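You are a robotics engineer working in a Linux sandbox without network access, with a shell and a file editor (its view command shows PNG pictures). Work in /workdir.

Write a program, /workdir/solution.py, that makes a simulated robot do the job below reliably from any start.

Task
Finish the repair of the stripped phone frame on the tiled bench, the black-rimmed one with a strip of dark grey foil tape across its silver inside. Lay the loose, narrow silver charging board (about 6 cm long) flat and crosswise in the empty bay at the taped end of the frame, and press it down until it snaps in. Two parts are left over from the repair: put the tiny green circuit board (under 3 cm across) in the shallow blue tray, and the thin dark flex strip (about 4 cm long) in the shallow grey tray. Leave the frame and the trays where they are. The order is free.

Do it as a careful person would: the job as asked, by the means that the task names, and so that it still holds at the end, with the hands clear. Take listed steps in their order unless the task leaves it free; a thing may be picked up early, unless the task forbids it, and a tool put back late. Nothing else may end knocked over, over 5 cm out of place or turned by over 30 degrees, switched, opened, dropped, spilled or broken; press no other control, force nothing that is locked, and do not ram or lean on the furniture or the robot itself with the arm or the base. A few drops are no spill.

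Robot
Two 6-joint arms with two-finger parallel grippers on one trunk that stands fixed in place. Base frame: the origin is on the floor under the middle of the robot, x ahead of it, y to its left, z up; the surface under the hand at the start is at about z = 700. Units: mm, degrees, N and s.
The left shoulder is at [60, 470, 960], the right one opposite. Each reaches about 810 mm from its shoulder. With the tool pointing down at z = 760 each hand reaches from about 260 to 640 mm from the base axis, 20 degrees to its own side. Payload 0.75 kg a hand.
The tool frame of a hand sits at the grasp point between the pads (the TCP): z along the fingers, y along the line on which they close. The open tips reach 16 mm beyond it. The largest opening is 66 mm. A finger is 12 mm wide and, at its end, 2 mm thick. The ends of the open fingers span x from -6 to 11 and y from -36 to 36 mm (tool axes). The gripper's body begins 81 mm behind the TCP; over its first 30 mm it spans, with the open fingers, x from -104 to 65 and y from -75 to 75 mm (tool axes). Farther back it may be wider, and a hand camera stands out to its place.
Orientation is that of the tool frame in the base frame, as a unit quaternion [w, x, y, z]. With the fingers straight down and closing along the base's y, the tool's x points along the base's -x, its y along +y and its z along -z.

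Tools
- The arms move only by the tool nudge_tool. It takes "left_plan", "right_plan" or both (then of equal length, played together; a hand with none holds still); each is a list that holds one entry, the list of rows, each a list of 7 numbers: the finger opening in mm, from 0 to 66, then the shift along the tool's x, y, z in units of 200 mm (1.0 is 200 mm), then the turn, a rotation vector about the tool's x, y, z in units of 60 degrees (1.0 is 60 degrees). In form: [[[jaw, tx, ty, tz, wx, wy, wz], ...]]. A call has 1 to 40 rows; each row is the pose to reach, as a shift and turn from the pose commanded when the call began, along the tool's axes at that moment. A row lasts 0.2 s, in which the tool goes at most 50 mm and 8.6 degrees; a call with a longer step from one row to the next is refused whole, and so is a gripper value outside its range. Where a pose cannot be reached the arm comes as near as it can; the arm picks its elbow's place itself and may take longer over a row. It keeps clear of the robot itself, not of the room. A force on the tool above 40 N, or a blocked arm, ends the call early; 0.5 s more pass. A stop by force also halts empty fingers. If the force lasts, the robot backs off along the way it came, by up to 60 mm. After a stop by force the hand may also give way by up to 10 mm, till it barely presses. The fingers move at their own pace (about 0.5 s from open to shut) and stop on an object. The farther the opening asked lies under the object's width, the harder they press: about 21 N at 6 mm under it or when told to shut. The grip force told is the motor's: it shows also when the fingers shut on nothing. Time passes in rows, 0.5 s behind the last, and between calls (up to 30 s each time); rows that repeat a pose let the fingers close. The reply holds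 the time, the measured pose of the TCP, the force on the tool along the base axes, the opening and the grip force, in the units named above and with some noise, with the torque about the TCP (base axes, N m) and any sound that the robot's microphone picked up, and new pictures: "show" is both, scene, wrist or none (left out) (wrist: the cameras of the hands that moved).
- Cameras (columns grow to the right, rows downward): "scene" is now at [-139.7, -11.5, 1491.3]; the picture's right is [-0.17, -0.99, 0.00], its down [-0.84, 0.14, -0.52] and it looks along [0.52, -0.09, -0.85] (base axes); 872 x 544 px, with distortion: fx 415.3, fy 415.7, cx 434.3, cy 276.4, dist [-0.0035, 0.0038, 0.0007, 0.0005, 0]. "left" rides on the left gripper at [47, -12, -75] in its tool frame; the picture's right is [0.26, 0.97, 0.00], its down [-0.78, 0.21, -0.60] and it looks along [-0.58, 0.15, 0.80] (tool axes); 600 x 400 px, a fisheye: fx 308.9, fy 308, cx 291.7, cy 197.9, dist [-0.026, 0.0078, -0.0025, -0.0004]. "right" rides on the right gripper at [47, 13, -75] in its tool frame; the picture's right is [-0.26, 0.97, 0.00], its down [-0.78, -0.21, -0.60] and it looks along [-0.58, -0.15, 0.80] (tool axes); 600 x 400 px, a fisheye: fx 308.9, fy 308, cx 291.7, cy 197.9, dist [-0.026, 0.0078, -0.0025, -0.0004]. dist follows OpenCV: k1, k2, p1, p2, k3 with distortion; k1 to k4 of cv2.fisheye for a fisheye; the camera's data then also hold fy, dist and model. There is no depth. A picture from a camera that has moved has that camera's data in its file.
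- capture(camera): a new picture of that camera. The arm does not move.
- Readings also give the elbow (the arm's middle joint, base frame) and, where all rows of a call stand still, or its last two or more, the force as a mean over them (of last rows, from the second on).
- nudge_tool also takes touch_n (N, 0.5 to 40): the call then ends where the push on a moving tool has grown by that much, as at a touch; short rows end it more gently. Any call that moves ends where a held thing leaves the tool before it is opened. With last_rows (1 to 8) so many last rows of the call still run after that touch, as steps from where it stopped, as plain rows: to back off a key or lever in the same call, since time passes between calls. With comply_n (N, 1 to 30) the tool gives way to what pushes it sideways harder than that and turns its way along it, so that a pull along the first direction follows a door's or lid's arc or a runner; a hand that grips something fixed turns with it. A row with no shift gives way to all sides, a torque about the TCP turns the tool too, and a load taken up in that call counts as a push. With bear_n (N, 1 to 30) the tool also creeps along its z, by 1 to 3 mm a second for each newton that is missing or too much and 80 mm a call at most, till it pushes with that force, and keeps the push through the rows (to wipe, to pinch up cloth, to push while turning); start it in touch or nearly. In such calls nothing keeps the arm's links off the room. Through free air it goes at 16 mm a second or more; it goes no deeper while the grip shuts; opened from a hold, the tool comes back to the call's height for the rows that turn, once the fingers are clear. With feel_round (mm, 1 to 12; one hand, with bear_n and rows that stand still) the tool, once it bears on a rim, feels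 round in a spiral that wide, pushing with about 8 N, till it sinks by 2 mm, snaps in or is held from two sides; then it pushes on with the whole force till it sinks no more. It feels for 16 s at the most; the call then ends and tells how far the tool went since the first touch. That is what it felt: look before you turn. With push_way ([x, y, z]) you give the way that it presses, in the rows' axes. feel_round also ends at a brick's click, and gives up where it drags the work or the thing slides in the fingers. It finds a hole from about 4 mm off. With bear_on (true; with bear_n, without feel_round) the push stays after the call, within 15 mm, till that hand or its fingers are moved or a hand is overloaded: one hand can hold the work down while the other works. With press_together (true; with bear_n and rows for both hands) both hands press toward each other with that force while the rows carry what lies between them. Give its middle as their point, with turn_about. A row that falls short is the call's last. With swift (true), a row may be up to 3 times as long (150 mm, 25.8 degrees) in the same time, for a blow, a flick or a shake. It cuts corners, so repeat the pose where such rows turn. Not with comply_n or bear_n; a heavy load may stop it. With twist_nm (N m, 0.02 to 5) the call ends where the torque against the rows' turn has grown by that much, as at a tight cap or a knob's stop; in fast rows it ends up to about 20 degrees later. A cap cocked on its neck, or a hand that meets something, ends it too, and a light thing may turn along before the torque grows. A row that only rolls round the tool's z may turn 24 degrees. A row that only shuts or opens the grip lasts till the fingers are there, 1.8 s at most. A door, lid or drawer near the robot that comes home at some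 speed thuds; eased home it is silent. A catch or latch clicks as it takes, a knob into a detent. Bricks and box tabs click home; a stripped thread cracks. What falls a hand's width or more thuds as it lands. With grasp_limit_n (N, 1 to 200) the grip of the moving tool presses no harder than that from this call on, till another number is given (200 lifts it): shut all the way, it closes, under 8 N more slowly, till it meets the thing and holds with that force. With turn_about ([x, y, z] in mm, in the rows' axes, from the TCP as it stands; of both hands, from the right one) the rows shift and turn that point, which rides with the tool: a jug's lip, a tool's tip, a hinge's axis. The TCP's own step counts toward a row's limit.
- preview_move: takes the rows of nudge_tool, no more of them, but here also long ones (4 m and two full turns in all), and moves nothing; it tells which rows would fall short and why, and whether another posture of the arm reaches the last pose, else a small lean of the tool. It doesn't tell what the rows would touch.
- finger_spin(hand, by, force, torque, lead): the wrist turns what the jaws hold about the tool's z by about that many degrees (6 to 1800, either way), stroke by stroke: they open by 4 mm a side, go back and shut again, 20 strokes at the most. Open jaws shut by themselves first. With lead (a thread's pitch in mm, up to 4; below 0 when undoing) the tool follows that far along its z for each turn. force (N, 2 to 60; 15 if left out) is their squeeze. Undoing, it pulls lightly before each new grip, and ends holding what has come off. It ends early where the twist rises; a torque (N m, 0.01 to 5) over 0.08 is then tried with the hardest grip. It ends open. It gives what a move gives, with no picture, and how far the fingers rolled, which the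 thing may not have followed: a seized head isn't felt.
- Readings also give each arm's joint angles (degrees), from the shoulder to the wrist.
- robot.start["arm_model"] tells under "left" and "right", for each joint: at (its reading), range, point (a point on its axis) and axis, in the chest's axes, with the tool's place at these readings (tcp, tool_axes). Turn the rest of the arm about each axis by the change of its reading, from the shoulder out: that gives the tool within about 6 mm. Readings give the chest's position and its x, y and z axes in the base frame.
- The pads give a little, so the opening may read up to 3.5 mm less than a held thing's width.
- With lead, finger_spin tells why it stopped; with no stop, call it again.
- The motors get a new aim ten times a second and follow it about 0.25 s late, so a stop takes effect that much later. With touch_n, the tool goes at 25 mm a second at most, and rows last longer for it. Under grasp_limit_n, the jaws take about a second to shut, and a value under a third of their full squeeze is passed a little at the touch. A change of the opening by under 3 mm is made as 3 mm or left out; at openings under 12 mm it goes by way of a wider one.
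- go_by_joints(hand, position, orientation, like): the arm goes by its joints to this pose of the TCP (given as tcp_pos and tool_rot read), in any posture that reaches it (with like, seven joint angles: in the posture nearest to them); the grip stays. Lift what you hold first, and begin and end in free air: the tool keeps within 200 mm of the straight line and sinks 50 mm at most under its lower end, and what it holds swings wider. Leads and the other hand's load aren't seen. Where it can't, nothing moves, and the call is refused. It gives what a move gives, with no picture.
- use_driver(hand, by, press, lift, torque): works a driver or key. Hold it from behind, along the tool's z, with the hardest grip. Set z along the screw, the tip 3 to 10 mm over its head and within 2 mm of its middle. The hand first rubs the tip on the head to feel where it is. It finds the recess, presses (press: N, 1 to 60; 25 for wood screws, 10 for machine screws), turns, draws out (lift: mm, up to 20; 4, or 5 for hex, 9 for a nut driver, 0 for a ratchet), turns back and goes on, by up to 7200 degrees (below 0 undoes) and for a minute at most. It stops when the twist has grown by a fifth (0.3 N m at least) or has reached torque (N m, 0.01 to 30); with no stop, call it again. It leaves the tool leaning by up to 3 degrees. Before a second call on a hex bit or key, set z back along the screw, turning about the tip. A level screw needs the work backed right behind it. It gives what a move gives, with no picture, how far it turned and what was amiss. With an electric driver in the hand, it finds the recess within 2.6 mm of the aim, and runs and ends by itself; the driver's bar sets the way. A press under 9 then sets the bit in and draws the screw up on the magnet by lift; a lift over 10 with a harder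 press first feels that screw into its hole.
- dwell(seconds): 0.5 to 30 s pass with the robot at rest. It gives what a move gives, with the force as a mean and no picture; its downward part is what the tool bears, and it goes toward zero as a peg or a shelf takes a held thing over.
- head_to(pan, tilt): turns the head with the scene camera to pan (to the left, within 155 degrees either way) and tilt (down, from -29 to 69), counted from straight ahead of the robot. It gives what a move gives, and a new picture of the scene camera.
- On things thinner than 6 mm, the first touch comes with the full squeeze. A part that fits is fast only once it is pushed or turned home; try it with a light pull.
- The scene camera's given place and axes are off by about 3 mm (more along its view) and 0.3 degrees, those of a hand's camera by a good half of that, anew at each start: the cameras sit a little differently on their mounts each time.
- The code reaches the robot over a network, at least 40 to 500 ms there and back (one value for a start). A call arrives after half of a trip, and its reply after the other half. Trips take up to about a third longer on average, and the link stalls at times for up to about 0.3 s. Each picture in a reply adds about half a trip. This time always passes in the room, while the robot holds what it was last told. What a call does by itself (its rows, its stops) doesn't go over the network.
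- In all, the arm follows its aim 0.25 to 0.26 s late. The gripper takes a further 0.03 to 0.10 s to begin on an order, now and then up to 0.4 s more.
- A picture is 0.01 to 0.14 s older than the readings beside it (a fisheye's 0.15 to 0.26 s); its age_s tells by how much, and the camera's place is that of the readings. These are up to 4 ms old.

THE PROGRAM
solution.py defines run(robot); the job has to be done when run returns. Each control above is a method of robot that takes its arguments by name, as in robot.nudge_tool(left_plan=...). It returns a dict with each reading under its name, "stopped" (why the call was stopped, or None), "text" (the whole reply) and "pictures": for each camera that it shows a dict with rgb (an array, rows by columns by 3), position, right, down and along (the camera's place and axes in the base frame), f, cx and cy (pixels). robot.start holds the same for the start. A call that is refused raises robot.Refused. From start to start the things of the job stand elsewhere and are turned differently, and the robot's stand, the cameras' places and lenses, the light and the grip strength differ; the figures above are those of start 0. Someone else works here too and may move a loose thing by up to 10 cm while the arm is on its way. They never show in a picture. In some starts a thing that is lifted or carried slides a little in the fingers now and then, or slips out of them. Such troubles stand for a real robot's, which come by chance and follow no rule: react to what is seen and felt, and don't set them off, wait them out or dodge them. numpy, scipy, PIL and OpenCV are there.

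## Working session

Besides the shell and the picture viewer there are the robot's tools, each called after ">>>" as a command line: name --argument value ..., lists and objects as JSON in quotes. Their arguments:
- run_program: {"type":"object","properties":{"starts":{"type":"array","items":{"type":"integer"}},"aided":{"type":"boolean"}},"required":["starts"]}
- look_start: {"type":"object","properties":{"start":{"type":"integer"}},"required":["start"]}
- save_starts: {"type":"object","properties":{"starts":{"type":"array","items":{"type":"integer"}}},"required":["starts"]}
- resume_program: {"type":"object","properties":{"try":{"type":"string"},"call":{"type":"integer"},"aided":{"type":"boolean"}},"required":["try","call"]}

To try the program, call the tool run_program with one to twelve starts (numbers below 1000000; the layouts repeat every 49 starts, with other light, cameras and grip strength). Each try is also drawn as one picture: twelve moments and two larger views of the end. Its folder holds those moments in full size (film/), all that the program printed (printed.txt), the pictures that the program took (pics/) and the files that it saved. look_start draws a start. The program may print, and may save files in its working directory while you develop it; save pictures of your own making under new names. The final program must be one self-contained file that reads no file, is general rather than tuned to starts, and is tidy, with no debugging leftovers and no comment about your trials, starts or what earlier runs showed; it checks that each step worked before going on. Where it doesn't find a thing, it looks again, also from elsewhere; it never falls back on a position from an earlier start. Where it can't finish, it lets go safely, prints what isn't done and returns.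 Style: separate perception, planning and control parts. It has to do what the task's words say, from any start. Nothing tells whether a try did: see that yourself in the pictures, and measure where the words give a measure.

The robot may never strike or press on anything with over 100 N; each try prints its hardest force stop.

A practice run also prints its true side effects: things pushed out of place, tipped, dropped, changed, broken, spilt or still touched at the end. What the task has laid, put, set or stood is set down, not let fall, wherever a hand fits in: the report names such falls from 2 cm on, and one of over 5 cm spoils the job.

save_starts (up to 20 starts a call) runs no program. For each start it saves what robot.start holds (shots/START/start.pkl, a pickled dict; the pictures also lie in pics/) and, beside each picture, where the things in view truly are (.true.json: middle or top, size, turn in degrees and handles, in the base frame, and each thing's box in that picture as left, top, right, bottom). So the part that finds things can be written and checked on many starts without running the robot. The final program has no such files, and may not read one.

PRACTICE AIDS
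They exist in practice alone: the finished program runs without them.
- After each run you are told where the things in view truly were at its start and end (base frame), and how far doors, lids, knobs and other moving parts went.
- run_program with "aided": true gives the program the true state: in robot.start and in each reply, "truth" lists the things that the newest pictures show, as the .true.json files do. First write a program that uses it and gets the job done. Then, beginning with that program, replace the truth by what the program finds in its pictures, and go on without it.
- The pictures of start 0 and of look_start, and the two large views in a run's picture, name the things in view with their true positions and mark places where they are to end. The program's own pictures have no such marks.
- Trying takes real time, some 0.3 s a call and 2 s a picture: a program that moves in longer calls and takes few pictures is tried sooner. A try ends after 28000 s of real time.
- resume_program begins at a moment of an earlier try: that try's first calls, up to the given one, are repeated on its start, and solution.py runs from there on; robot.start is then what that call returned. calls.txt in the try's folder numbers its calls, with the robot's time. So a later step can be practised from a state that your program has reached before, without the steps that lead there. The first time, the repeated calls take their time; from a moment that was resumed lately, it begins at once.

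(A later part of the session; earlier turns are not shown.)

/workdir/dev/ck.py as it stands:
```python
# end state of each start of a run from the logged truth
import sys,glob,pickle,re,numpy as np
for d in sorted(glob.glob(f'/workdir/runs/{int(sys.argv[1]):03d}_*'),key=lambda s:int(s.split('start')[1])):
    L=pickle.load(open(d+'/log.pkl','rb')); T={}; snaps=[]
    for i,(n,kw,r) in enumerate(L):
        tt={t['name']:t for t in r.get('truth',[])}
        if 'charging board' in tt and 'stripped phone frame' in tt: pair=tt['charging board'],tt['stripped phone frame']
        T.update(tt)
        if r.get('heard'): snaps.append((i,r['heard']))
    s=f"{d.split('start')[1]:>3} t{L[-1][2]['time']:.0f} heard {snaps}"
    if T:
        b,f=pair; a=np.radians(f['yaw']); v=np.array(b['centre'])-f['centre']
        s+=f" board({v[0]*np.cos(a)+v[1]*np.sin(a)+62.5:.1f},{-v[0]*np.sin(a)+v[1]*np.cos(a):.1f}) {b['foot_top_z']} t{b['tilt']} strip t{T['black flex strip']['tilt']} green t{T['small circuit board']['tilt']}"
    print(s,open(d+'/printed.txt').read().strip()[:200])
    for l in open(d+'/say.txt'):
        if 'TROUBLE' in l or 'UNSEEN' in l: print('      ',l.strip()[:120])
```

View /tmp/v.png

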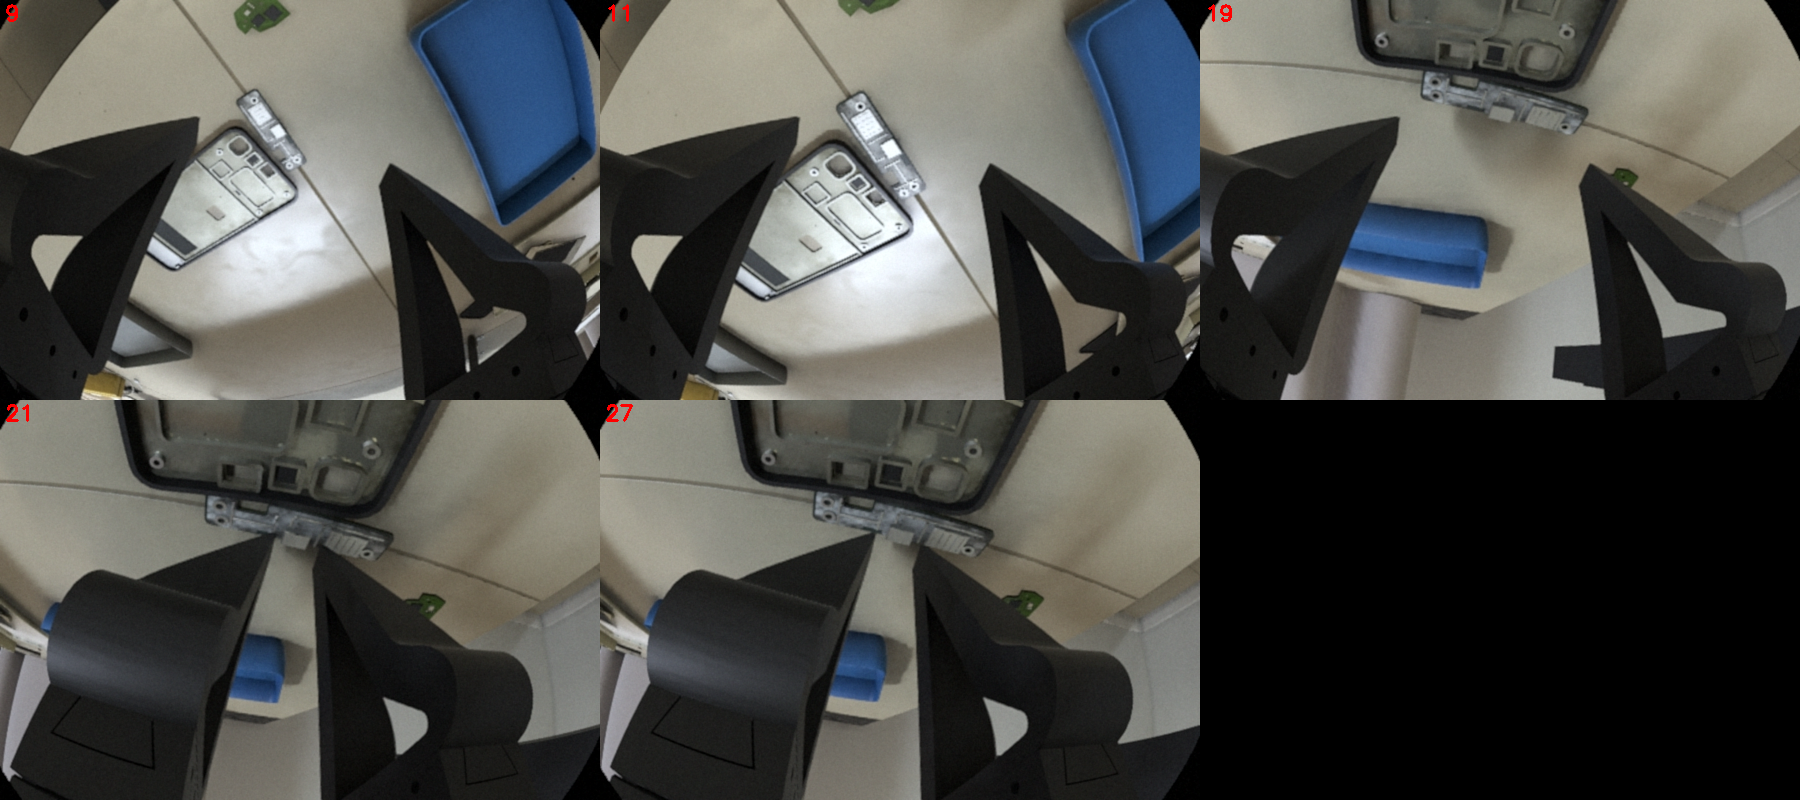

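>>> run_program --starts '[126,129,130,132,133,134,135,136,147,164,167,171]' --aided true

```text
start 126: the program ran to its end; ended at 870 s after 339 calls; force stops 0; side effects: none; picture: runs/056_start126/film.png
truly, at the start (base frame, mm): stripped phone frame middle [447.0, -27.0, 703.0], turned -15.0 degrees; small circuit board middle [295.0, 152.0, 701.0], turned -133.0 degrees; board tray top [477.0, 180.0, 702.0], turned 86.0 degrees; black flex strip middle [446.0, -137.0, 701.0], turned 161.0 degrees; scrap tray top [479.0, -278.0, 702.0], turned 1.0 degrees; charging board middle [370.0, 80.0, 702.0], turned -90.0 degrees; blue board tray middle [477.0, 180.0, 712.0], turned 86.0 degrees; foil tape tail middle [415.0, 2.0, 702.0], turned to 0.2 degrees (shut 0.0, open 100.0); foil tape tail middle [411.0, -13.0, 702.0], turned to -0.2 degrees (shut 0.0, open 100.0); foil tape strip middle [406.0, -33.0, 702.0], turned -15.0 degrees; grey scrap tray middle [479.0, -278.0, 712.0], turned 1.0 degrees; empty red can middle [566.0, 404.0, 768.0], turned -132.0 degrees; white backlight panel middle [667.0, 276.0, 713.0], turned -128.0 degrees; small ivory phone shell middle [679.0, 251.0, 709.0], turned -95.0 degrees; black phone back cover middle [709.0, 217.0, 702.0], turned -52.0 degrees; gold phone back cover middle [809.0, -268.0, 961.0], turned -147.0 degrees
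truly, at the end (base frame, mm): stripped phone frame middle [446.0, -35.0, 703.0], turned -18.0 degrees; small circuit board middle [480.0, 178.0, 703.0], turned -174.0 degrees; board tray top [478.0, 179.0, 702.0], turned 86.0 degrees; black flex strip middle [482.0, -279.0, 703.0], turned -158.0 degrees; scrap tray top [481.0, -277.0, 702.0], turned 1.0 degrees; grey scrap tray middle [481.0, -277.0, 712.0], turned 1.0 degrees; blue board tray middle [478.0, 179.0, 712.0], turned 86.0 degrees; empty red can middle [566.0, 404.0, 768.0], turned -132.0 degrees; foil tape strip middle [405.0, -39.0, 702.0], turned -18.0 degrees; charging board middle [387.0, -16.0, 704.0], turned -17.0 degrees; foil tape tail middle [411.0, -20.0, 702.0], turned to -0.2 degrees (shut 0.0, open 100.0); far board catch middle [397.0, 14.0, 703.0], slid to -0.0 (shut 0.0, open 1.0); gold phone back cover middle [809.0, -268.0, 961.0], turned -147.0 degrees; foil tape tail middle [416.0, -4.0, 702.0], turned to 0.2 degrees (shut 0.0, open 100.0); white backlight panel middle [667.0, 276.0, 713.0], turned -128.0 degrees
truly, parts that move: foil tape tail turns from 0 (shut) to 100 (open) degrees: 0.2 at the start, 0.2 to 0.2 on the way, 0.2 at the end; foil tape tail turns from 0 (shut) to 100 (open) degrees: -0.2 at the start, -0.2 to -0.2 on the way, -0.2 at the end; curved tweezers arm turns from 0 (shut) to 4 (open) degrees: -0 at the start, -0 to -0 on the way, -0 at the end; far board catch slides from 0 (shut) to 1 (open) mm: -0 at the start, -0 to 0.1 on the way, -0 at the end; near board catch slides from 0 (shut) to 1 (open) mm: -0 at the start, -0 to 0.1 on the way, -0 at the end; foil tape tail turns from 0 (shut) to 100 (open) degrees: -0.2 at the start, -0.2 to -0.2 on the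 way, -0.2 at the end; foil tape tail turns from 0 (shut) to 100 (open) degrees: 0.2 at the start, 0.2 to 0.2 on the way, 0.2 at the end; foil tape tail turns from 0 (shut) to 100 (open) degrees: -0.2 at the start, -0.2 to -0.2 on the way, -0.2 at the end

start 129: the program ran to its end; ended at 729 s after 273 calls; force stops 0; side effects: none; picture: runs/056_start129/film.png
truly, at the start (base frame, mm): stripped phone frame middle [424.0, -13.0, 703.0], turned -113.0 degrees; small circuit board middle [357.0, 295.0, 701.0], turned 72.0 degrees; board tray top [479.0, 194.0, 702.0], turned 86.0 degrees; black flex strip middle [272.0, -128.0, 701.0], turned -11.0 degrees; scrap tray top [494.0, -250.0, 702.0], turned 67.0 degrees; blue board tray middle [479.0, 194.0, 712.0], turned 86.0 degrees; charging board middle [370.0, 130.0, 702.0], turned -90.0 degrees; foil tape strip middle [424.0, 28.0, 702.0], turned -113.0 degrees; foil tape tail middle [443.0, 20.0, 702.0], turned to -0.2 degrees (shut 0.0, open 100.0); foil tape tail middle [457.0, 14.0, 702.0], turned to 0.2 degrees (shut 0.0, open 100.0); empty red can middle [566.0, 454.0, 768.0], turned -132.0 degrees; white backlight panel middle [667.0, 326.0, 713.0], turned -128.0 degrees; grey scrap tray middle [494.0, -250.0, 712.0], turned 67.0 degrees; small ivory phone shell middle [679.0, 301.0, 709.0], turned -95.0 degrees; black phone back cover middle [709.0, 267.0, 702.0], turned -52.0 degrees; half-peeled display middle [692.0, 354.0, 712.0], turned -122.0 degrees
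truly, at the end (base frame, mm): stripped phone frame middle [424.0, -13.0, 703.0], turned -113.0 degrees; small circuit board middle [483.0, 196.0, 703.0], turned -174.0 degrees; board tray top [481.0, 195.0, 702.0], turned 86.0 degrees; black flex strip middle [493.0, -254.0, 702.0], turned 25.0 degrees; scrap tray top [496.0, -251.0, 702.0], turned 67.0 degrees; grey scrap tray middle [496.0, -251.0, 712.0], turned 67.0 degrees; blue board tray middle [481.0, 195.0, 712.0], turned 86.0 degrees; empty red can middle [566.0, 454.0, 768.0], turned -132.0 degrees; near board catch middle [419.0, 57.0, 703.0], slid to -0.0 (shut 0.0, open 1.0); charging board middle [449.0, 44.0, 704.0], turned -113.0 degrees; foil tape strip middle [424.0, 28.0, 702.0], turned -113.0 degrees; far board catch middle [478.0, 32.0, 703.0], slid to -0.0 (shut 0.0, open 1.0); foil tape tail middle [443.0, 20.0, 702.0], turned to -0.2 degrees (shut 0.0, open 100.0); gold phone back cover middle [809.0, -218.0, 961.0], turned -147.0 degrees; foil tape tail middle [457.0, 14.0, 702.0], turned to 0.2 degrees (shut 0.0, open 100.0)
truly, parts that move: foil tape tail turns from 0 (shut) to 100 (open) degrees: -0.2 at the start, -0.2 to -0.2 on the way, -0.2 at the end; foil tape tail turns from 0 (shut) to 100 (open) degrees: 0.2 at the start, 0.2 to 0.2 on the way, 0.2 at the end; near board catch slides from 0 (shut) to 1 (open) mm: -0 at the start, -0 to -0 on the way, -0 at the end; far board catch slides from 0 (shut) to 1 (open) mm: -0 at the start, -0 to -0 on the way, -0 at the end; foil tape tail turns from 0 (shut) to 100 (open) degrees: -0.2 at the start, -0.2 to -0.2 on the way, -0.2 at the end; foil tape tail turns from 0 (shut) to 100 (open) degrees: 0.2 at the start, 0.2 to 0.2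 on the way, 0.2 at the end; foil tape tail turns from 0 (shut) to 100 (open) degrees: -0.2 at the start, -0.2 to -0.2 on the way, -0.2 at the end; curved tweezers arm turns from 0 (shut) to 4 (open) degrees: -0 at the start, -0 to -0 on the way, -0 at the end

start 130: the program ran to its end; ended at 606 s after 228 calls; force stops 0; side effects: none; picture: runs/056_start130/film.png
truly, at the start (base frame, mm): stripped phone frame middle [387.0, -72.0, 703.0], turned 170.0 degrees; small circuit board middle [355.0, 194.0, 701.0], turned 58.0 degrees; board tray top [479.0, 180.0, 702.0], turned -83.0 degrees; black flex strip middle [264.0, -230.0, 701.0], turned 117.0 degrees; scrap tray top [482.0, -286.0, 702.0], turned 107.0 degrees; foil tape tail middle [421.0, -98.0, 702.0], turned to 0.2 degrees (shut 0.0, open 100.0); foil tape tail middle [424.0, -82.0, 702.0], turned to -0.2 degrees (shut 0.0, open 100.0); foil tape strip middle [427.0, -63.0, 702.0], turned 170.0 degrees; grey scrap tray middle [482.0, -286.0, 712.0], turned 107.0 degrees; charging board middle [370.0, 80.0, 702.0], turned -90.0 degrees; blue board tray middle [479.0, 180.0, 712.0], turned -83.0 degrees; empty red can middle [566.0, 404.0, 768.0], turned -132.0 degrees; gold phone back cover middle [809.0, -268.0, 961.0], turned -147.0 degrees; curved tweezers middle [834.0, -86.0, 951.0], turned -55.0 degrees; curved tweezers arm middle [831.0, -75.0, 956.0], turned to -0.0 degrees (shut 0.0, open 4.0)
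truly, at the end (base frame, mm): stripped phone frame middle [384.0, -73.0, 703.0], turned 170.0 degrees; small circuit board middle [482.0, 186.0, 703.0], turned -176.0 degrees; board tray top [481.0, 183.0, 702.0], turned -83.0 degrees; black flex strip middle [485.0, -291.0, 703.0], turned -156.0 degrees; scrap tray top [484.0, -288.0, 702.0], turned 107.0 degrees; grey scrap tray middle [484.0, -288.0, 712.0], turned 107.0 degrees; blue board tray middle [481.0, 183.0, 712.0], turned -83.0 degrees; empty red can middle [566.0, 404.0, 768.0], turned -132.0 degrees; foil tape tail middle [418.0, -99.0, 702.0], turned to 0.2 degrees (shut 0.0, open 100.0); foil tape tail middle [421.0, -84.0, 702.0], turned to -0.2 degrees (shut 0.0, open 100.0); charging board middle [446.0, -84.0, 704.0], turned 170.0 degrees; foil tape strip middle [424.0, -64.0, 702.0], turned 170.0 degrees; gold phone back cover middle [809.0, -268.0, 961.0], turned -147.0 degrees; white backlight panel middle [667.0, 276.0, 713.0], turned -128.0 degrees
truly, parts that move: foil tape tail turns from 0 (shut) to 100 (open) degrees: 0.2 at the start, 0.2 to 0.2 on the way, 0.2 at the end; foil tape tail turns from 0 (shut) to 100 (open) degrees: -0.2 at the start, -0.2 to -0.2 on the way, -0.2 at the end; curved tweezers arm turns from 0 (shut) to 4 (open) degrees: -0 at the start, -0 to -0 on the way, -0 at the end; far board catch slides from 0 (shut) to 1 (open) mm: -0 at the start, -0 to -0 on the way, -0 at the end; near board catch slides from 0 (shut) to 1 (open) mm: -0 at the start, -0 to -0 on the way, -0 at the end; foil tape tail turns from 0 (shut) to 100 (open) degrees: -0.2 at the start, -0.2 to -0.2 on the way, -0.2 at the end; foil tape tail turns from 0 (shut) to 100 (open) degrees: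 0.2 at the start, 0.2 to 0.2 on the way, 0.2 at the end; foil tape tail turns from 0 (shut) to 100 (open) degrees: 0.2 at the start, 0.2 to 0.2 on the way, 0.2 at the end

start 132: the program ran to its end; ended at 946 s after 260 calls; force stops 1, the hardest at 40 N; side effects: none; picture: runs/056_start132/film.png
truly, at the start (base frame, mm): stripped phone frame middle [472.0, -57.0, 703.0], turned -65.0 degrees; small circuit board middle [347.0, 111.0, 701.0], turned 120.0 degrees; board tray top [481.0, 207.0, 702.0], turned 74.0 degrees; black flex strip middle [284.0, -143.0, 701.0], turned 94.0 degrees; scrap tray top [461.0, -292.0, 702.0], turned -142.0 degrees; charging board middle [370.0, 80.0, 702.0], turned -90.0 degrees; grey scrap tray middle [461.0, -292.0, 712.0], turned -142.0 degrees; blue board tray middle [481.0, 207.0, 712.0], turned 74.0 degrees; foil tape tail middle [459.0, -21.0, 702.0], turned to -0.2 degrees (shut 0.0, open 100.0); foil tape tail middle [474.0, -14.0, 702.0], turned to 0.2 degrees (shut 0.0, open 100.0); foil tape strip middle [441.0, -30.0, 702.0], turned -65.0 degrees; gold phone back cover middle [809.0, -268.0, 961.0], turned -147.0 degrees; dark phone frame middle [821.0, -292.0, 955.0], turned -152.0 degrees; empty red can middle [566.0, 404.0, 768.0], turned -132.0 degrees; white backlight panel middle [667.0, 276.0, 713.0], turned -128.0 degrees; small ivory phone shell middle [679.0, 251.0, 709.0], turned -95.0 degrees
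truly, at the end (base frame, mm): stripped phone frame middle [472.0, -56.0, 703.0], turned -65.0 degrees; small circuit board middle [484.0, 209.0, 703.0], turned -173.0 degrees; board tray top [483.0, 208.0, 702.0], turned 74.0 degrees; black flex strip middle [461.0, -292.0, 703.0], turned 20.0 degrees; scrap tray top [463.0, -292.0, 702.0], turned -142.0 degrees; grey scrap tray middle [463.0, -292.0, 712.0], turned -142.0 degrees; blue board tray middle [483.0, 208.0, 712.0], turned 74.0 degrees; empty red can middle [566.0, 404.0, 768.0], turned -132.0 degrees; foil tape strip middle [441.0, -29.0, 702.0], turned -65.0 degrees; gold phone back cover middle [809.0, -268.0, 961.0], turned -147.0 degrees; foil tape tail middle [460.0, -20.0, 702.0], turned to -0.2 degrees (shut 0.0, open 100.0); far board catch middle [474.0, 14.0, 703.0], slid to -0.0 (shut 0.0, open 1.0); foil tape tail middle [474.0, -13.0, 702.0], turned to 0.2 degrees (shut 0.0, open 100.0); charging board middle [445.0, 0.0, 704.0], turned -65.0 degrees; white backlight panel middle [667.0, 276.0, 713.0], turned -128.0 degrees
truly, parts that move: foil tape tail turns from 0 (shut) to 100 (open) degrees: -0.2 at the start, -0.2 to -0.2 on the way, -0.2 at the end; foil tape tail turns from 0 (shut) to 100 (open) degrees: 0.2 at the start, 0.2 to 0.2 on the way, 0.2 at the end; curved tweezers arm turns from 0 (shut) to 4 (open) degrees: -0 at the start, -0 to -0 on the way, -0 at the end; near board catch slides from 0 (shut) to 1 (open) mm: -0 at the start, -0 to 0.8 on the way, -0 at the end; far board catch slides from 0 (shut) to 1 (open) mm: -0 at the start, -0 to 0.8 on the way, -0 at the end; foil tape tail turns from 0 (shut) to 100 (open) degrees: 0.2 at the start, 0.2 to 0.2 on the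 way, 0.2 at the end; foil tape tail turns from 0 (shut) to 100 (open) degrees: -0.2 at the start, -0.2 to -0.2 on the way, -0.2 at the end; foil tape tail turns from 0 (shut) to 100 (open) degrees: 0.2 at the start, 0.2 to 0.2 on the way, 0.2 at the end

start 133: the program ran to its end; ended at 613 s after 221 calls; force stops 0; side effects: none; picture: runs/056_start133/film.png
truly, at the start (base frame, mm): stripped phone frame middle [427.0, 13.0, 703.0], turned 18.0 degrees; small circuit board middle [308.0, 245.0, 701.0], turned 158.0 degrees; board tray top [441.0, 266.0, 702.0], turned -2.0 degrees; black flex strip middle [362.0, -229.0, 701.0], turned 92.0 degrees; scrap tray top [495.0, -259.0, 702.0], turned -92.0 degrees; foil tape strip middle [396.0, -14.0, 702.0], turned 18.0 degrees; foil tape tail middle [390.0, 5.0, 702.0], turned to -0.2 degrees (shut 0.0, open 100.0); foil tape tail middle [385.0, 20.0, 702.0], turned to 0.2 degrees (shut 0.0, open 100.0); blue board tray middle [441.0, 266.0, 712.0], turned -2.0 degrees; grey scrap tray middle [495.0, -259.0, 712.0], turned -92.0 degrees; charging board middle [370.0, 80.0, 702.0], turned -90.0 degrees; empty red can middle [566.0, 404.0, 768.0], turned -132.0 degrees; white backlight panel middle [667.0, 276.0, 713.0], turned -128.0 degrees; small ivory phone shell middle [679.0, 251.0, 709.0], turned -95.0 degrees; half-peeled display middle [692.0, 304.0, 712.0], turned -122.0 degrees; white tablet back cover middle [681.0, 322.0, 707.0], turned -89.0 degrees
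truly, at the end (base frame, mm): stripped phone frame middle [426.0, 12.0, 703.0], turned 19.0 degrees; small circuit board middle [442.0, 269.0, 703.0], turned -175.0 degrees; board tray top [443.0, 266.0, 702.0], turned -2.0 degrees; black flex strip middle [496.0, -264.0, 702.0], turned 23.0 degrees; scrap tray top [497.0, -260.0, 702.0], turned -92.0 degrees; blue board tray middle [443.0, 266.0, 712.0], turned -2.0 degrees; grey scrap tray middle [497.0, -260.0, 712.0], turned -92.0 degrees; empty red can middle [566.0, 404.0, 768.0], turned -132.0 degrees; foil tape strip middle [396.0, -16.0, 702.0], turned 19.0 degrees; foil tape tail middle [384.0, 18.0, 702.0], turned to 0.2 degrees (shut 0.0, open 100.0); charging board middle [367.0, -9.0, 704.0], turned 19.0 degrees; gold phone back cover middle [809.0, -268.0, 961.0], turned -147.0 degrees; foil tape tail middle [389.0, 3.0, 702.0], turned to -0.2 degrees (shut 0.0, open 100.0); white backlight panel middle [667.0, 276.0, 713.0], turned -128.0 degrees
truly, parts that move: foil tape tail turns from 0 (shut) to 100 (open) degrees: -0.2 at the start, -0.2 to -0.2 on the way, -0.2 at the end; foil tape tail turns from 0 (shut) to 100 (open) degrees: 0.2 at the start, 0.2 to 0.2 on the way, 0.2 at the end; curved tweezers arm turns from 0 (shut) to 4 (open) degrees: -0 at the start, -0 to -0 on the way, -0 at the end; far board catch slides from 0 (shut) to 1 (open) mm: -0 at the start, -0 to 1.1 on the way, -0 at the end; near board catch slides from 0 (shut) to 1 (open) mm: -0 at the start, -0 to -0 on the way, -0 at the end; foil tape tail turns from 0 (shut) to 100 (open) degrees: -0.2 at the start, -0.2 to -0.2 on the way, -0.2 at the end; foil tape tail turns from 0 (shut) to 100 (open) degrees: -0.2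 at the start, -0.2 to -0.2 on the way, -0.2 at the end; foil tape tail turns from 0 (shut) to 100 (open) degrees: 0.2 at the start, 0.2 to 0.2 on the way, 0.2 at the end

start 134: the program ran to its end; ended at 696 s after 253 calls; force stops 0; side effects: none; picture: runs/056_start134/film.png
truly, at the start (base frame, mm): stripped phone frame middle [385.0, -19.0, 703.0], turned -118.0 degrees; small circuit board middle [342.0, 259.0, 701.0], turned -20.0 degrees; board tray top [459.0, 197.0, 702.0], turned 1.0 degrees; black flex strip middle [368.0, -169.0, 701.0], turned -80.0 degrees; scrap tray top [474.0, -240.0, 702.0], turned 77.0 degrees; foil tape tail middle [420.0, 5.0, 702.0], turned to 0.2 degrees (shut 0.0, open 100.0); foil tape tail middle [406.0, 13.0, 702.0], turned to -0.2 degrees (shut 0.0, open 100.0); foil tape strip middle [389.0, 22.0, 702.0], turned -118.0 degrees; grey scrap tray middle [474.0, -240.0, 712.0], turned 77.0 degrees; charging board middle [370.0, 80.0, 702.0], turned -90.0 degrees; blue board tray middle [459.0, 197.0, 712.0], turned 1.0 degrees; empty red can middle [566.0, 404.0, 768.0], turned -132.0 degrees; white backlight panel middle [667.0, 276.0, 713.0], turned -128.0 degrees; small ivory phone shell middle [679.0, 251.0, 709.0], turned -95.0 degrees; curved tweezers middle [834.0, -86.0, 951.0], turned -55.0 degrees; curved tweezers arm middle [831.0, -75.0, 956.0], turned to -0.0 degrees (shut 0.0, open 4.0)
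truly, at the end (base frame, mm): stripped phone frame middle [384.0, -17.0, 703.0], turned -119.0 degrees; small circuit board middle [466.0, 202.0, 703.0], turned -176.0 degrees; board tray top [461.0, 198.0, 702.0], turned 1.0 degrees; black flex strip middle [478.0, -234.0, 703.0], turned -158.0 degrees; scrap tray top [476.0, -237.0, 702.0], turned 77.0 degrees; blue board tray middle [461.0, 198.0, 712.0], turned 1.0 degrees; grey scrap tray middle [476.0, -237.0, 712.0], turned 77.0 degrees; empty red can middle [566.0, 404.0, 768.0], turned -132.0 degrees; near board catch middle [386.0, 53.0, 703.0], slid to -0.0 (shut 0.0, open 1.0); charging board middle [414.0, 37.0, 704.0], turned -118.0 degrees; foil tape strip middle [388.0, 24.0, 702.0], turned -119.0 degrees; far board catch middle [442.0, 22.0, 703.0], slid to -0.0 (shut 0.0, open 1.0); foil tape tail middle [406.0, 14.0, 702.0], turned to -0.2 degrees (shut 0.0, open 100.0); gold phone back cover middle [809.0, -268.0, 961.0], turned -147.0 degrees; foil tape tail middle [420.0, 6.0, 702.0], turned to 0.2 degrees (shut 0.0, open 100.0); white backlight panel middle [667.0, 276.0, 713.0], turned -128.0 degrees
truly, parts that move: foil tape tail turns from 0 (shut) to 100 (open) degrees: 0.2 at the start, 0.2 to 0.2 on the way, 0.2 at the end; foil tape tail turns from 0 (shut) to 100 (open) degrees: -0.2 at the start, -0.2 to -0.2 on the way, -0.2 at the end; curved tweezers arm turns from 0 (shut) to 4 (open) degrees: -0 at the start, -0 to -0 on the way, -0 at the end; near board catch slides from 0 (shut) to 1 (open) mm: -0 at the start, -0 to 0.8 on the way, -0 at the end; far board catch slides from 0 (shut) to 1 (open) mm: -0 at the start, -0 to 1 on the way, -0 at the end; foil tape tail turns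 from 0 (shut) to 100 (open) degrees: -0.2 at the start, -0.2 to -0.2 on the way, -0.2 at the end; foil tape tail turns from 0 (shut) to 100 (open) degrees: -0.2 at the start, -0.2 to -0.2 on the way, -0.2 at the end; foil tape tail turns from 0 (shut) to 100 (open) degrees: 0.2 at the start, 0.2 to 0.2 on the way, 0.2 at the end

start 135: the program ran to its end; ended at 990 s after 422 calls; force stops 0; side effects: none; picture: runs/056_start135/film.png
truly, at the start (base frame, mm): stripped phone frame middle [450.0, -25.0, 703.0], turned 11.0 degrees; small circuit board middle [325.0, 182.0, 701.0], turned 80.0 degrees; board tray top [497.0, 199.0, 702.0], turned 81.0 degrees; black flex strip middle [303.0, -147.0, 701.0], turned -100.0 degrees; scrap tray top [491.0, -311.0, 702.0], turned 137.0 degrees; charging board middle [370.0, 130.0, 702.0], turned -90.0 degrees; blue board tray middle [497.0, 199.0, 712.0], turned 81.0 degrees; foil tape strip middle [416.0, -48.0, 702.0], turned 11.0 degrees; grey scrap tray middle [491.0, -311.0, 712.0], turned 137.0 degrees; foil tape tail middle [412.0, -28.0, 702.0], turned to -0.2 degrees (shut 0.0, open 100.0); foil tape tail middle [409.0, -12.0, 702.0], turned to 0.2 degrees (shut 0.0, open 100.0); empty red can middle [566.0, 454.0, 768.0], turned -132.0 degrees; gold phone back cover middle [809.0, -218.0, 961.0], turned -147.0 degrees; narrow charger lead tip middle [593.0, -443.0, 703.0], turned 179.0 degrees; white backlight panel middle [667.0, 326.0, 713.0], turned -128.0 degrees; small ivory phone shell middle [679.0, 301.0, 709.0], turned -95.0 degrees
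truly, at the end (base frame, mm): stripped phone frame middle [444.0, -27.0, 703.0], turned 9.0 degrees; small circuit board middle [498.0, 205.0, 703.0], turned -144.0 degrees; board tray top [495.0, 201.0, 702.0], turned 81.0 degrees; black flex strip middle [494.0, -305.0, 703.0], turned -159.0 degrees; scrap tray top [493.0, -309.0, 702.0], turned 137.0 degrees; grey scrap tray middle [493.0, -309.0, 712.0], turned 137.0 degrees; blue board tray middle [495.0, 201.0, 712.0], turned 81.0 degrees; empty red can middle [566.0, 454.0, 768.0], turned -132.0 degrees; foil tape strip middle [409.0, -49.0, 702.0], turned 9.0 degrees; charging board middle [382.0, -37.0, 704.0], turned 11.0 degrees; foil tape tail middle [406.0, -29.0, 702.0], turned to -0.2 degrees (shut 0.0, open 100.0); foil tape tail middle [403.0, -13.0, 702.0], turned to 0.2 degrees (shut 0.0, open 100.0); gold phone back cover middle [809.0, -218.0, 961.0], turned -147.0 degrees; dark phone frame middle [821.0, -242.0, 955.0], turned -152.0 degrees
truly, parts that move: foil tape tail turns from 0 (shut) to 100 (open) degrees: -0.2 at the start, -0.2 to -0.2 on the way, -0.2 at the end; foil tape tail turns from 0 (shut) to 100 (open) degrees: 0.2 at the start, 0.2 to 0.2 on the way, 0.2 at the end; far board catch slides from 0 (shut) to 1 (open) mm: -0 at the start, -0 to -0 on the way, -0 at the end; near board catch slides from 0 (shut) to 1 (open) mm: -0 at the start, -0 to -0 on the way, -0 at the end; foil tape tail turns from 0 (shut) to 100 (open) degrees: -0.2 at the start, -0.2 to -0.2 on the way, -0.2 at the end; foil tape tail turns from 0 (shut) to 100 (open) degrees: 0.2 at the start, 0.2 to 0.2 on the way, 0.2 at the end; foil tape tail turns from 0 (shut) to 100 (open) degrees: 0.2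 at the start, 0.2 to 0.2 on the way, 0.2 at the end; foil tape tail turns from 0 (shut) to 100 (open) degrees: -0.2 at the start, -0.2 to -0.2 on the way, -0.2 at the end

start 136: the program ran to its end; ended at 629 s after 246 calls; force stops 0; side effects: none; picture: runs/056_start136/film.png
truly, at the start (base frame, mm): stripped phone frame middle [420.0, -123.0, 703.0], turned 79.0 degrees; small circuit board middle [391.0, 72.0, 701.0], turned 89.0 degrees; board tray top [500.0, 120.0, 702.0], turned -90.0 degrees; black flex strip middle [268.0, -224.0, 701.0], turned -81.0 degrees; scrap tray top [482.0, -304.0, 702.0], turned 174.0 degrees; charging board middle [370.0, 30.0, 702.0], turned -90.0 degrees; foil tape tail middle [393.0, -156.0, 702.0], turned to 0.2 degrees (shut 0.0, open 100.0); foil tape tail middle [409.0, -160.0, 702.0], turned to -0.2 degrees (shut 0.0, open 100.0); foil tape strip middle [428.0, -163.0, 702.0], turned 79.0 degrees; grey scrap tray middle [482.0, -304.0, 712.0], turned 174.0 degrees; blue board tray middle [500.0, 120.0, 712.0], turned -90.0 degrees; empty red can middle [566.0, 354.0, 768.0], turned -132.0 degrees; white backlight panel middle [667.0, 226.0, 713.0], turned -128.0 degrees; small ivory phone shell middle [679.0, 201.0, 709.0], turned -95.0 degrees
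truly, at the end (base frame, mm): stripped phone frame middle [420.0, -124.0, 703.0], turned 79.0 degrees; small circuit board middle [497.0, 122.0, 703.0], turned -86.0 degrees; board tray top [498.0, 120.0, 702.0], turned -90.0 degrees; black flex strip middle [478.0, -304.0, 703.0], turned -161.0 degrees; scrap tray top [482.0, -306.0, 702.0], turned 173.0 degrees; empty red can middle [566.0, 354.0, 768.0], turned -132.0 degrees; charging board middle [409.0, -185.0, 704.0], turned 79.0 degrees; grey scrap tray middle [482.0, -306.0, 712.0], turned 173.0 degrees; foil tape tail middle [409.0, -160.0, 702.0], turned to -0.2 degrees (shut 0.0, open 100.0); foil tape tail middle [394.0, -157.0, 702.0], turned to 0.2 degrees (shut 0.0, open 100.0); foil tape strip middle [429.0, -164.0, 702.0], turned 79.0 degrees; blue board tray middle [498.0, 120.0, 712.0], turned -90.0 degrees; gold phone back cover middle [809.0, -318.0, 961.0], turned -147.0 degrees
truly, parts that move: foil tape tail turns from 0 (shut) to 100 (open) degrees: 0.2 at the start, 0.2 to 0.2 on the way, 0.2 at the end; foil tape tail turns from 0 (shut) to 100 (open) degrees: -0.2 at the start, -0.2 to -0.2 on the way, -0.2 at the end; near board catch slides from 0 (shut) to 1 (open) mm: -0 at the start, -0 to -0 on the way, -0 at the end; foil tape tail turns from 0 (shut) to 100 (open) degrees: -0.2 at the start, -0.2 to -0.2 on the way, -0.2 at the end; foil tape tail turns from 0 (shut) to 100 (open) degrees: 0.2 at the start, 0.2 to 0.2 on the way, 0.2 at the end; far board catch slides from 0 (shut) to 1 (open) mm: -0 at the start, -0 to -0 on the way, -0 at the end

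start 147: the program ran to its end; ended at 770 s after 279 calls; force stops 0; side effects: none; picture: runs/056_start147/film.png
truly, at the start (base frame, mm): stripped phone frame middle [500.0, 3.0, 703.0], turned -2.0 degrees; small circuit board middle [363.0, 246.0, 701.0], turned -124.0 degrees; board tray top [494.0, 214.0, 702.0], turned -76.0 degrees; black flex strip middle [433.0, -221.0, 701.0], turned 90.0 degrees; scrap tray top [589.0, -258.0, 702.0], turned 62.0 degrees; blue board tray middle [494.0, 214.0, 712.0], turned -76.0 degrees; charging board middle [470.0, 80.0, 702.0], turned -90.0 degrees; foil tape tail middle [463.0, 25.0, 702.0], turned to 0.2 degrees (shut 0.0, open 100.0); foil tape tail middle [462.0, 9.0, 702.0], turned to -0.2 degrees (shut 0.0, open 100.0); grey scrap tray middle [589.0, -258.0, 712.0], turned 62.0 degrees; foil tape strip middle [461.0, -11.0, 702.0], turned -2.0 degrees; empty red can middle [666.0, 404.0, 768.0], turned -132.0 degrees
truly, at the end (base frame, mm): stripped phone frame middle [497.0, 5.0, 703.0], turned -4.0 degrees; small circuit board middle [498.0, 217.0, 703.0], turned -174.0 degrees; board tray top [494.0, 215.0, 702.0], turned -76.0 degrees; black flex strip middle [576.0, -285.0, 703.0], turned -67.0 degrees; scrap tray top [592.0, -257.0, 702.0], turned 63.0 degrees; blue board tray middle [494.0, 215.0, 712.0], turned -76.0 degrees; grey scrap tray middle [592.0, -257.0, 712.0], turned 63.0 degrees; far board catch middle [436.0, 41.0, 703.0], slid to -0.0 (shut 0.0, open 1.0); empty red can middle [666.0, 404.0, 768.0], turned -132.0 degrees; foil tape tail middle [460.0, 28.0, 702.0], turned to 0.2 degrees (shut 0.0, open 100.0); charging board middle [434.0, 9.0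, 704.0], turned -2.0 degrees; foil tape tail middle [459.0, 12.0, 702.0], turned to -0.2 degrees (shut 0.0, open 100.0); foil tape strip middle [458.0, -8.0, 702.0], turned -4.0 degrees
truly, parts that move: foil tape tail turns from 0 (shut) to 100 (open) degrees: 0.2 at the start, 0.2 to 0.2 on the way, 0.2 at the end; foil tape tail turns from 0 (shut) to 100 (open) degrees: -0.2 at the start, -0.2 to -0.2 on the way, -0.2 at the end; far board catch slides from 0 (shut) to 1 (open) mm: -0 at the start, -0 to 0.2 on the way, -0 at the end; near board catch slides from 0 (shut) to 1 (open) mm: -0 at the start, -0 to -0 on the way, -0 at the end; foil tape tail turns from 0 (shut) to 100 (open) degrees: -0.2 at the start, -0.2 to -0.2 on the way, -0.2 at the end; foil tape tail turns from 0 (shut) to 100 (open) degrees: 0.2 at the start, 0.2 to 0.2 on the way, 0.2 at the end; foil tape tail turns from 0 (shut) to 100 (open) degrees: -0.2 at the start, -0.2 to -0.2 on the way, -0.2 at the end; foil tape tail turns from 0 (shut) to 100 (open) degrees: 0.2 at the start, 0.2 to 0.2 on the way, 0.2 at the end

start 164: the program ran to its end; ended at 669 s after 249 calls; force stops 0; side effects: none; picture: runs/056_start164/film.png
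truly, at the start (base frame, mm): stripped phone frame middle [381.0, -132.0, 703.0], turned 69.0 degrees; small circuit board middle [302.0, 67.0, 701.0], turned 31.0 degrees; board tray top [499.0, 102.0, 702.0], turned -86.0 degrees; black flex strip middle [272.0, -223.0, 701.0], turned -119.0 degrees; scrap tray top [451.0, -376.0, 702.0], turned -166.0 degrees; grey scrap tray middle [451.0, -376.0, 712.0], turned -166.0 degrees; foil tape strip middle [382.0, -173.0, 702.0], turned 69.0 degrees; foil tape tail middle [363.0, -166.0, 702.0], turned to -0.2 degrees (shut 0.0, open 100.0); far board catch middle [329.0, -179.0, 703.0], slid to -0.0 (shut 0.0, open 1.0); foil tape tail middle [349.0, -160.0, 702.0], turned to 0.2 degrees (shut 0.0, open 100.0); charging board middle [370.0, 30.0, 702.0], turned -90.0 degrees; blue board tray middle [499.0, 102.0, 712.0], turned -86.0 degrees; narrow charger lead tip middle [593.0, -543.0, 703.0], turned 179.0 degrees; gold phone back cover middle [809.0, -318.0, 961.0], turned -147.0 degrees; wide charger lead tip middle [659.0, -518.0, 703.0], turned 135.0 degrees; dark phone frame middle [821.0, -342.0, 955.0], turned -152.0 degrees
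truly, at the end (base frame, mm): stripped phone frame middle [382.0, -132.0, 703.0], turned 69.0 degrees; small circuit board middle [496.0, 101.0, 703.0], turned -53.0 degrees; board tray top [498.0, 101.0, 702.0], turned -87.0 degrees; black flex strip middle [454.0, -373.0, 703.0], turned -158.0 degrees; scrap tray top [452.0, -374.0, 702.0], turned -166.0 degrees; empty red can middle [566.0, 354.0, 768.0], turned -132.0 degrees; charging board middle [359.0, -190.0, 704.0], turned 68.0 degrees; foil tape strip middle [383.0, -173.0, 702.0], turned 69.0 degrees; foil tape tail middle [364.0, -166.0, 702.0], turned to -0.2 degrees (shut 0.0, open 100.0); foil tape tail middle [349.0, -160.0, 702.0], turned to 0.2 degrees (shut 0.0, open 100.0); grey scrap tray middle [452.0, -374.0, 712.0], turned -166.0 degrees; blue board tray middle [498.0, 101.0, 712.0], turned -87.0 degrees; gold phone back cover middle [809.0, -318.0, 961.0], turned -147.0 degrees; white backlight panel middle [667.0, 226.0, 713.0], turned -128.0 degrees
truly, parts that move: foil tape tail turns from 0 (shut) to 100 (open) degrees: -0.2 at the start, -0.2 to -0.2 on the way, -0.2 at the end; far board catch slides from 0 (shut) to 1 (open) mm: -0 at the start, -0 to 0.6 on the way, -0 at the end; foil tape tail turns from 0 (shut) to 100 (open) degrees: 0.2 at the start, 0.2 to 0.2 on the way, 0.2 at the end; near board catch slides from 0 (shut) to 1 (open) mm: -0 at the start, -0 to 0.4 on the way, -0 at the end; foil tape tail turns from 0 (shut) to 100 (open) degrees: -0.2 at the start, -0.2 to -0.2 on the way, -0.2 at the end; foil tape tail turns from 0 (shut) to 100 (open) degrees: 0.2 at the start, 0.2 to 0.2 on the way, 0.2 at the end

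start 167: the program ran to its end; ended at 955 s after 321 calls; force stops 0; side effects: none; picture: runs/056_start167/film.png
truly, at the start (base frame, mm): stripped phone frame middle [482.0, -67.0, 703.0], turned -29.0 degrees; small circuit board middle [366.0, 178.0, 701.0], turned 122.0 degrees; board tray top [487.0, 183.0, 702.0], turned -93.0 degrees; black flex strip middle [333.0, -238.0, 701.0], turned 67.0 degrees; scrap tray top [471.0, -360.0, 702.0], turned 109.0 degrees; grey scrap tray middle [471.0, -360.0, 712.0], turned 109.0 degrees; charging board middle [370.0, 80.0, 702.0], turned -90.0 degrees; blue board tray middle [487.0, 183.0, 712.0], turned -93.0 degrees; foil tape strip middle [441.0, -63.0, 702.0], turned -29.0 degrees; foil tape tail middle [451.0, -45.0, 702.0], turned to -0.2 degrees (shut 0.0, open 100.0); foil tape tail middle [458.0, -31.0, 702.0], turned to 0.2 degrees (shut 0.0, open 100.0); empty red can middle [566.0, 404.0, 768.0], turned -132.0 degrees; gold phone back cover middle [809.0, -268.0, 961.0], turned -147.0 degrees; narrow charger lead tip middle [593.0, -493.0, 703.0], turned 179.0 degrees; dark phone frame middle [821.0, -292.0, 955.0], turned -152.0 degrees; white backlight panel middle [667.0, 276.0, 713.0], turned -128.0 degrees
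truly, at the end (base frame, mm): stripped phone frame middle [482.0, -69.0, 703.0], turned -24.0 degrees; small circuit board middle [489.0, 184.0, 703.0], turned -174.0 degrees; board tray top [488.0, 185.0, 702.0], turned -93.0 degrees; black flex strip middle [474.0, -367.0, 702.0], turned 20.0 degrees; scrap tray top [472.0, -362.0, 702.0], turned 109.0 degrees; blue board tray middle [488.0, 185.0, 712.0], turned -93.0 degrees; empty red can middle [566.0, 404.0, 768.0], turned -132.0 degrees; grey scrap tray middle [472.0, -362.0, 712.0], turned 109.0 degrees; foil tape strip middle [441.0, -68.0, 702.0], turned -24.0 degrees; charging board middle [425.0, -43.0, 704.0], turned -26.0 degrees; foil tape tail middle [449.0, -50.0, 702.0], turned to -0.2 degrees (shut 0.0, open 100.0); foil tape tail middle [456.0, -35.0, 702.0], turned to 0.2 degrees (shut 0.0, open 100.0); gold phone back cover middle [809.0, -268.0, 961.0], turned -147.0 degrees; white backlight panel middle [667.0, 276.0, 713.0], turned -128.0 degrees
truly, parts that move: foil tape tail turns from 0 (shut) to 100 (open) degrees: -0.2 at the start, -0.2 to -0.2 on the way, -0.2 at the end; foil tape tail turns from 0 (shut) to 100 (open) degrees: 0.2 at the start, 0.2 to 0.2 on the way, 0.2 at the end; far board catch slides from 0 (shut) to 1 (open) mm: -0 at the start, -0 to -0 on the way, -0 at the end; near board catch slides from 0 (shut) to 1 (open) mm: -0 at the start, -0 to 0.5 on the way, -0 at the end; curved tweezers arm turns from 0 (shut) to 4 (open) degrees: -0 at the start, -0 to -0 on the way, -0 at the end; pliers handle turns from 0 (shut) to 38 (open) degrees: 0 at the start, 0 to 0 on the way, 0 at the end; foil tape tail turns from 0 (shut) to 100 (open) degrees: -0.2 at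 the start, -0.2 to -0.2 on the way, -0.2 at the end; foil tape tail turns from 0 (shut) to 100 (open) degrees: 0.2 at the start, 0.2 to 0.2 on the way, 0.2 at the end

start 171: the program ran to its end; ended at 607 s after 230 calls; force stops 0; side effects: none; picture: runs/056_start171/film.png
truly, at the start (base frame, mm): stripped phone frame middle [520.0, -75.0, 703.0], turned 38.0 degrees; small circuit board middle [413.0, 120.0, 701.0], turned 104.0 degrees; board tray top [536.0, 160.0, 702.0], turned 79.0 degrees; black flex strip middle [378.0, -249.0, 701.0], turned -35.0 degrees; scrap tray top [555.0, -319.0, 702.0], turned 154.0 degrees; charging board middle [420.0, 80.0, 702.0], turned -90.0 degrees; blue board tray middle [536.0, 160.0, 712.0], turned 79.0 degrees; grey scrap tray middle [555.0, -319.0, 712.0], turned 154.0 degrees; foil tape strip middle [500.0, -111.0, 702.0], turned 38.0 degrees; foil tape tail middle [487.0, -95.0, 702.0], turned to -0.2 degrees (shut 0.0, open 100.0); foil tape tail middle [478.0, -82.0, 702.0], turned to 0.2 degrees (shut 0.0, open 100.0); narrow charger lead tip middle [643.0, -493.0, 703.0], turned 179.0 degrees; empty red can middle [616.0, 404.0, 768.0], turned -132.0 degrees; gold phone back cover middle [859.0, -268.0, 961.0], turned -147.0 degrees; dark phone frame middle [871.0, -292.0, 955.0], turned -152.0 degrees; wide charger lead tip middle [709.0, -468.0, 703.0], turned 135.0 degrees
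truly, at the end (base frame, mm): stripped phone frame middle [520.0, -78.0, 703.0], turned 36.0 degrees; small circuit board middle [538.0, 155.0, 703.0], turned -55.0 degrees; board tray top [538.0, 161.0, 702.0], turned 80.0 degrees; black flex strip middle [554.0, -320.0, 703.0], turned 21.0 degrees; scrap tray top [556.0, -320.0, 702.0], turned 156.0 degrees; charging board middle [469.0, -115.0, 704.0], turned 36.0 degrees; blue board tray middle [538.0, 161.0, 712.0], turned 80.0 degrees; grey scrap tray middle [556.0, -320.0, 712.0], turned 156.0 degrees; empty red can middle [616.0, 404.0, 768.0], turned -132.0 degrees; foil tape strip middle [498.0, -113.0, 702.0], turned 36.0 degrees; foil tape tail middle [487.0, -97.0, 702.0], turned to -0.2 degrees (shut 0.0, open 100.0); foil tape tail middle [478.0, -84.0, 702.0], turned to 0.2 degrees (shut 0.0, open 100.0)
truly, parts that move: foil tape tail turns from 0 (shut) to 100 (open) degrees: -0.2 at the start, -0.2 to -0.2 on the way, -0.2 at the end; foil tape tail turns from 0 (shut) to 100 (open) degrees: 0.2 at the start, 0.2 to 0.2 on the way, 0.2 at the end; far board catch slides from 0 (shut) to 1 (open) mm: -0 at the start, -0 to -0 on the way, -0 at the end; near board catch slides from 0 (shut) to 1 (open) mm: -0 at the start, -0 to 0.7 on the way, -0 at the end; foil tape tail turns from 0 (shut) to 100 (open) degrees: -0.2 at the start, -0.2 to -0.2 on the way, -0.2 at the end; foil tape tail turns from 0 (shut) to 100 (open) degrees: 0.2 at the start, 0.2 to 0.2 on the way, 0.2 at the end; foil tape tail turns from 0 (shut) to 100 (open) degrees: -0.2 at the start, -0.2 to -0.2 on the way, -0.2 at the end; foil tape tail turns from 0 (shut) to 100 (open) degrees: 0.2 at the start, 0.2 to 0.2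 on the way, 0.2 at the end
```

```bash
cd /workdir; python3 dev/ck.py 056 | cut -c1-150
```

```text
126 t870 heard [(174, 'snap')] board(0.5,-0.2) [702.0, 706.0] t0 strip t0 green t0 
129 t729 heard [(93, 'snap')] board(0.3,0.7) [702.0, 706.0] t0 strip t0 green t0 
130 t606 heard [(53, 'snap')] board(-0.5,0.1) [702.0, 706.0] t0 strip t0 green t0 
       [64] TROUBLE Lost('the flex strip is not where it was')
132 t945 heard [(73, 'snap')] board(0.3,-0.8) [702.0, 706.0] t0 strip t0 green t0 
       [52] TROUBLE Trouble('the left arm was stopped: stopped in row 5 (left hand): the force on the tool passed its limit at 
       [79] TROUBLE Lost('the charging board is not where it was')
       [105] TROUBLE Lost('the charging board is not where it was')
       [124] TROUBLE Lost('the charging board is not where it was')
133 t612 heard [(52, 'snap')] board(-0.1,-0.6) [702.0, 706.0] t0 strip t0 green t0 
134 t696 heard [(62, 'snap')] board(0.7,0.1) [702.0, 706.0] t0 strip t0 green t0 
       [92] TROUBLE Lost('the flex strip is not where it was')
135 t990 heard [(243, 'snap')] board(-0.3,-0.2) [702.0, 706.0] t0 strip t0 green t0 
       [30] TROUBLE Trouble('the left arm was stopped: stopped in row 4 (left hand): the held thing left the tool; the commande
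       [99] TROUBLE Trouble('the fingers do not hold the charging board')
       [127] TROUBLE Trouble('the fingers do not hold the charging board')
136 t629 heard [(40, 'snap')] board(0.5,-0.8) [702.0, 706.0] t0 strip t0 green t0 
147 t770 heard [(85, 'snap')] board(-0.6,-0.4) [702.0, 706.0] t0 strip t0 green t0 
164 t668 heard [(57, 'snap')] board(0.1,0.7) [702.0, 706.0] t0 strip t0 green t0 
167 t955 heard [(176, 'snap')] board(-0.1,0.6) [702.0, 706.0] t0 strip t0 green t0 
       [30] TROUBLE Trouble('the left arm was stopped: stopped in row 25 (left hand): the held thing left the tool; the command
       [93] TROUBLE Trouble('the right arm was stopped: stopped in row 21 (right hand): the held thing left the tool; the comma
171 t607 heard [(84, 'snap')] board(-0.5,0.0) [702.0, 706.0] t0 strip t0 green t0 
```

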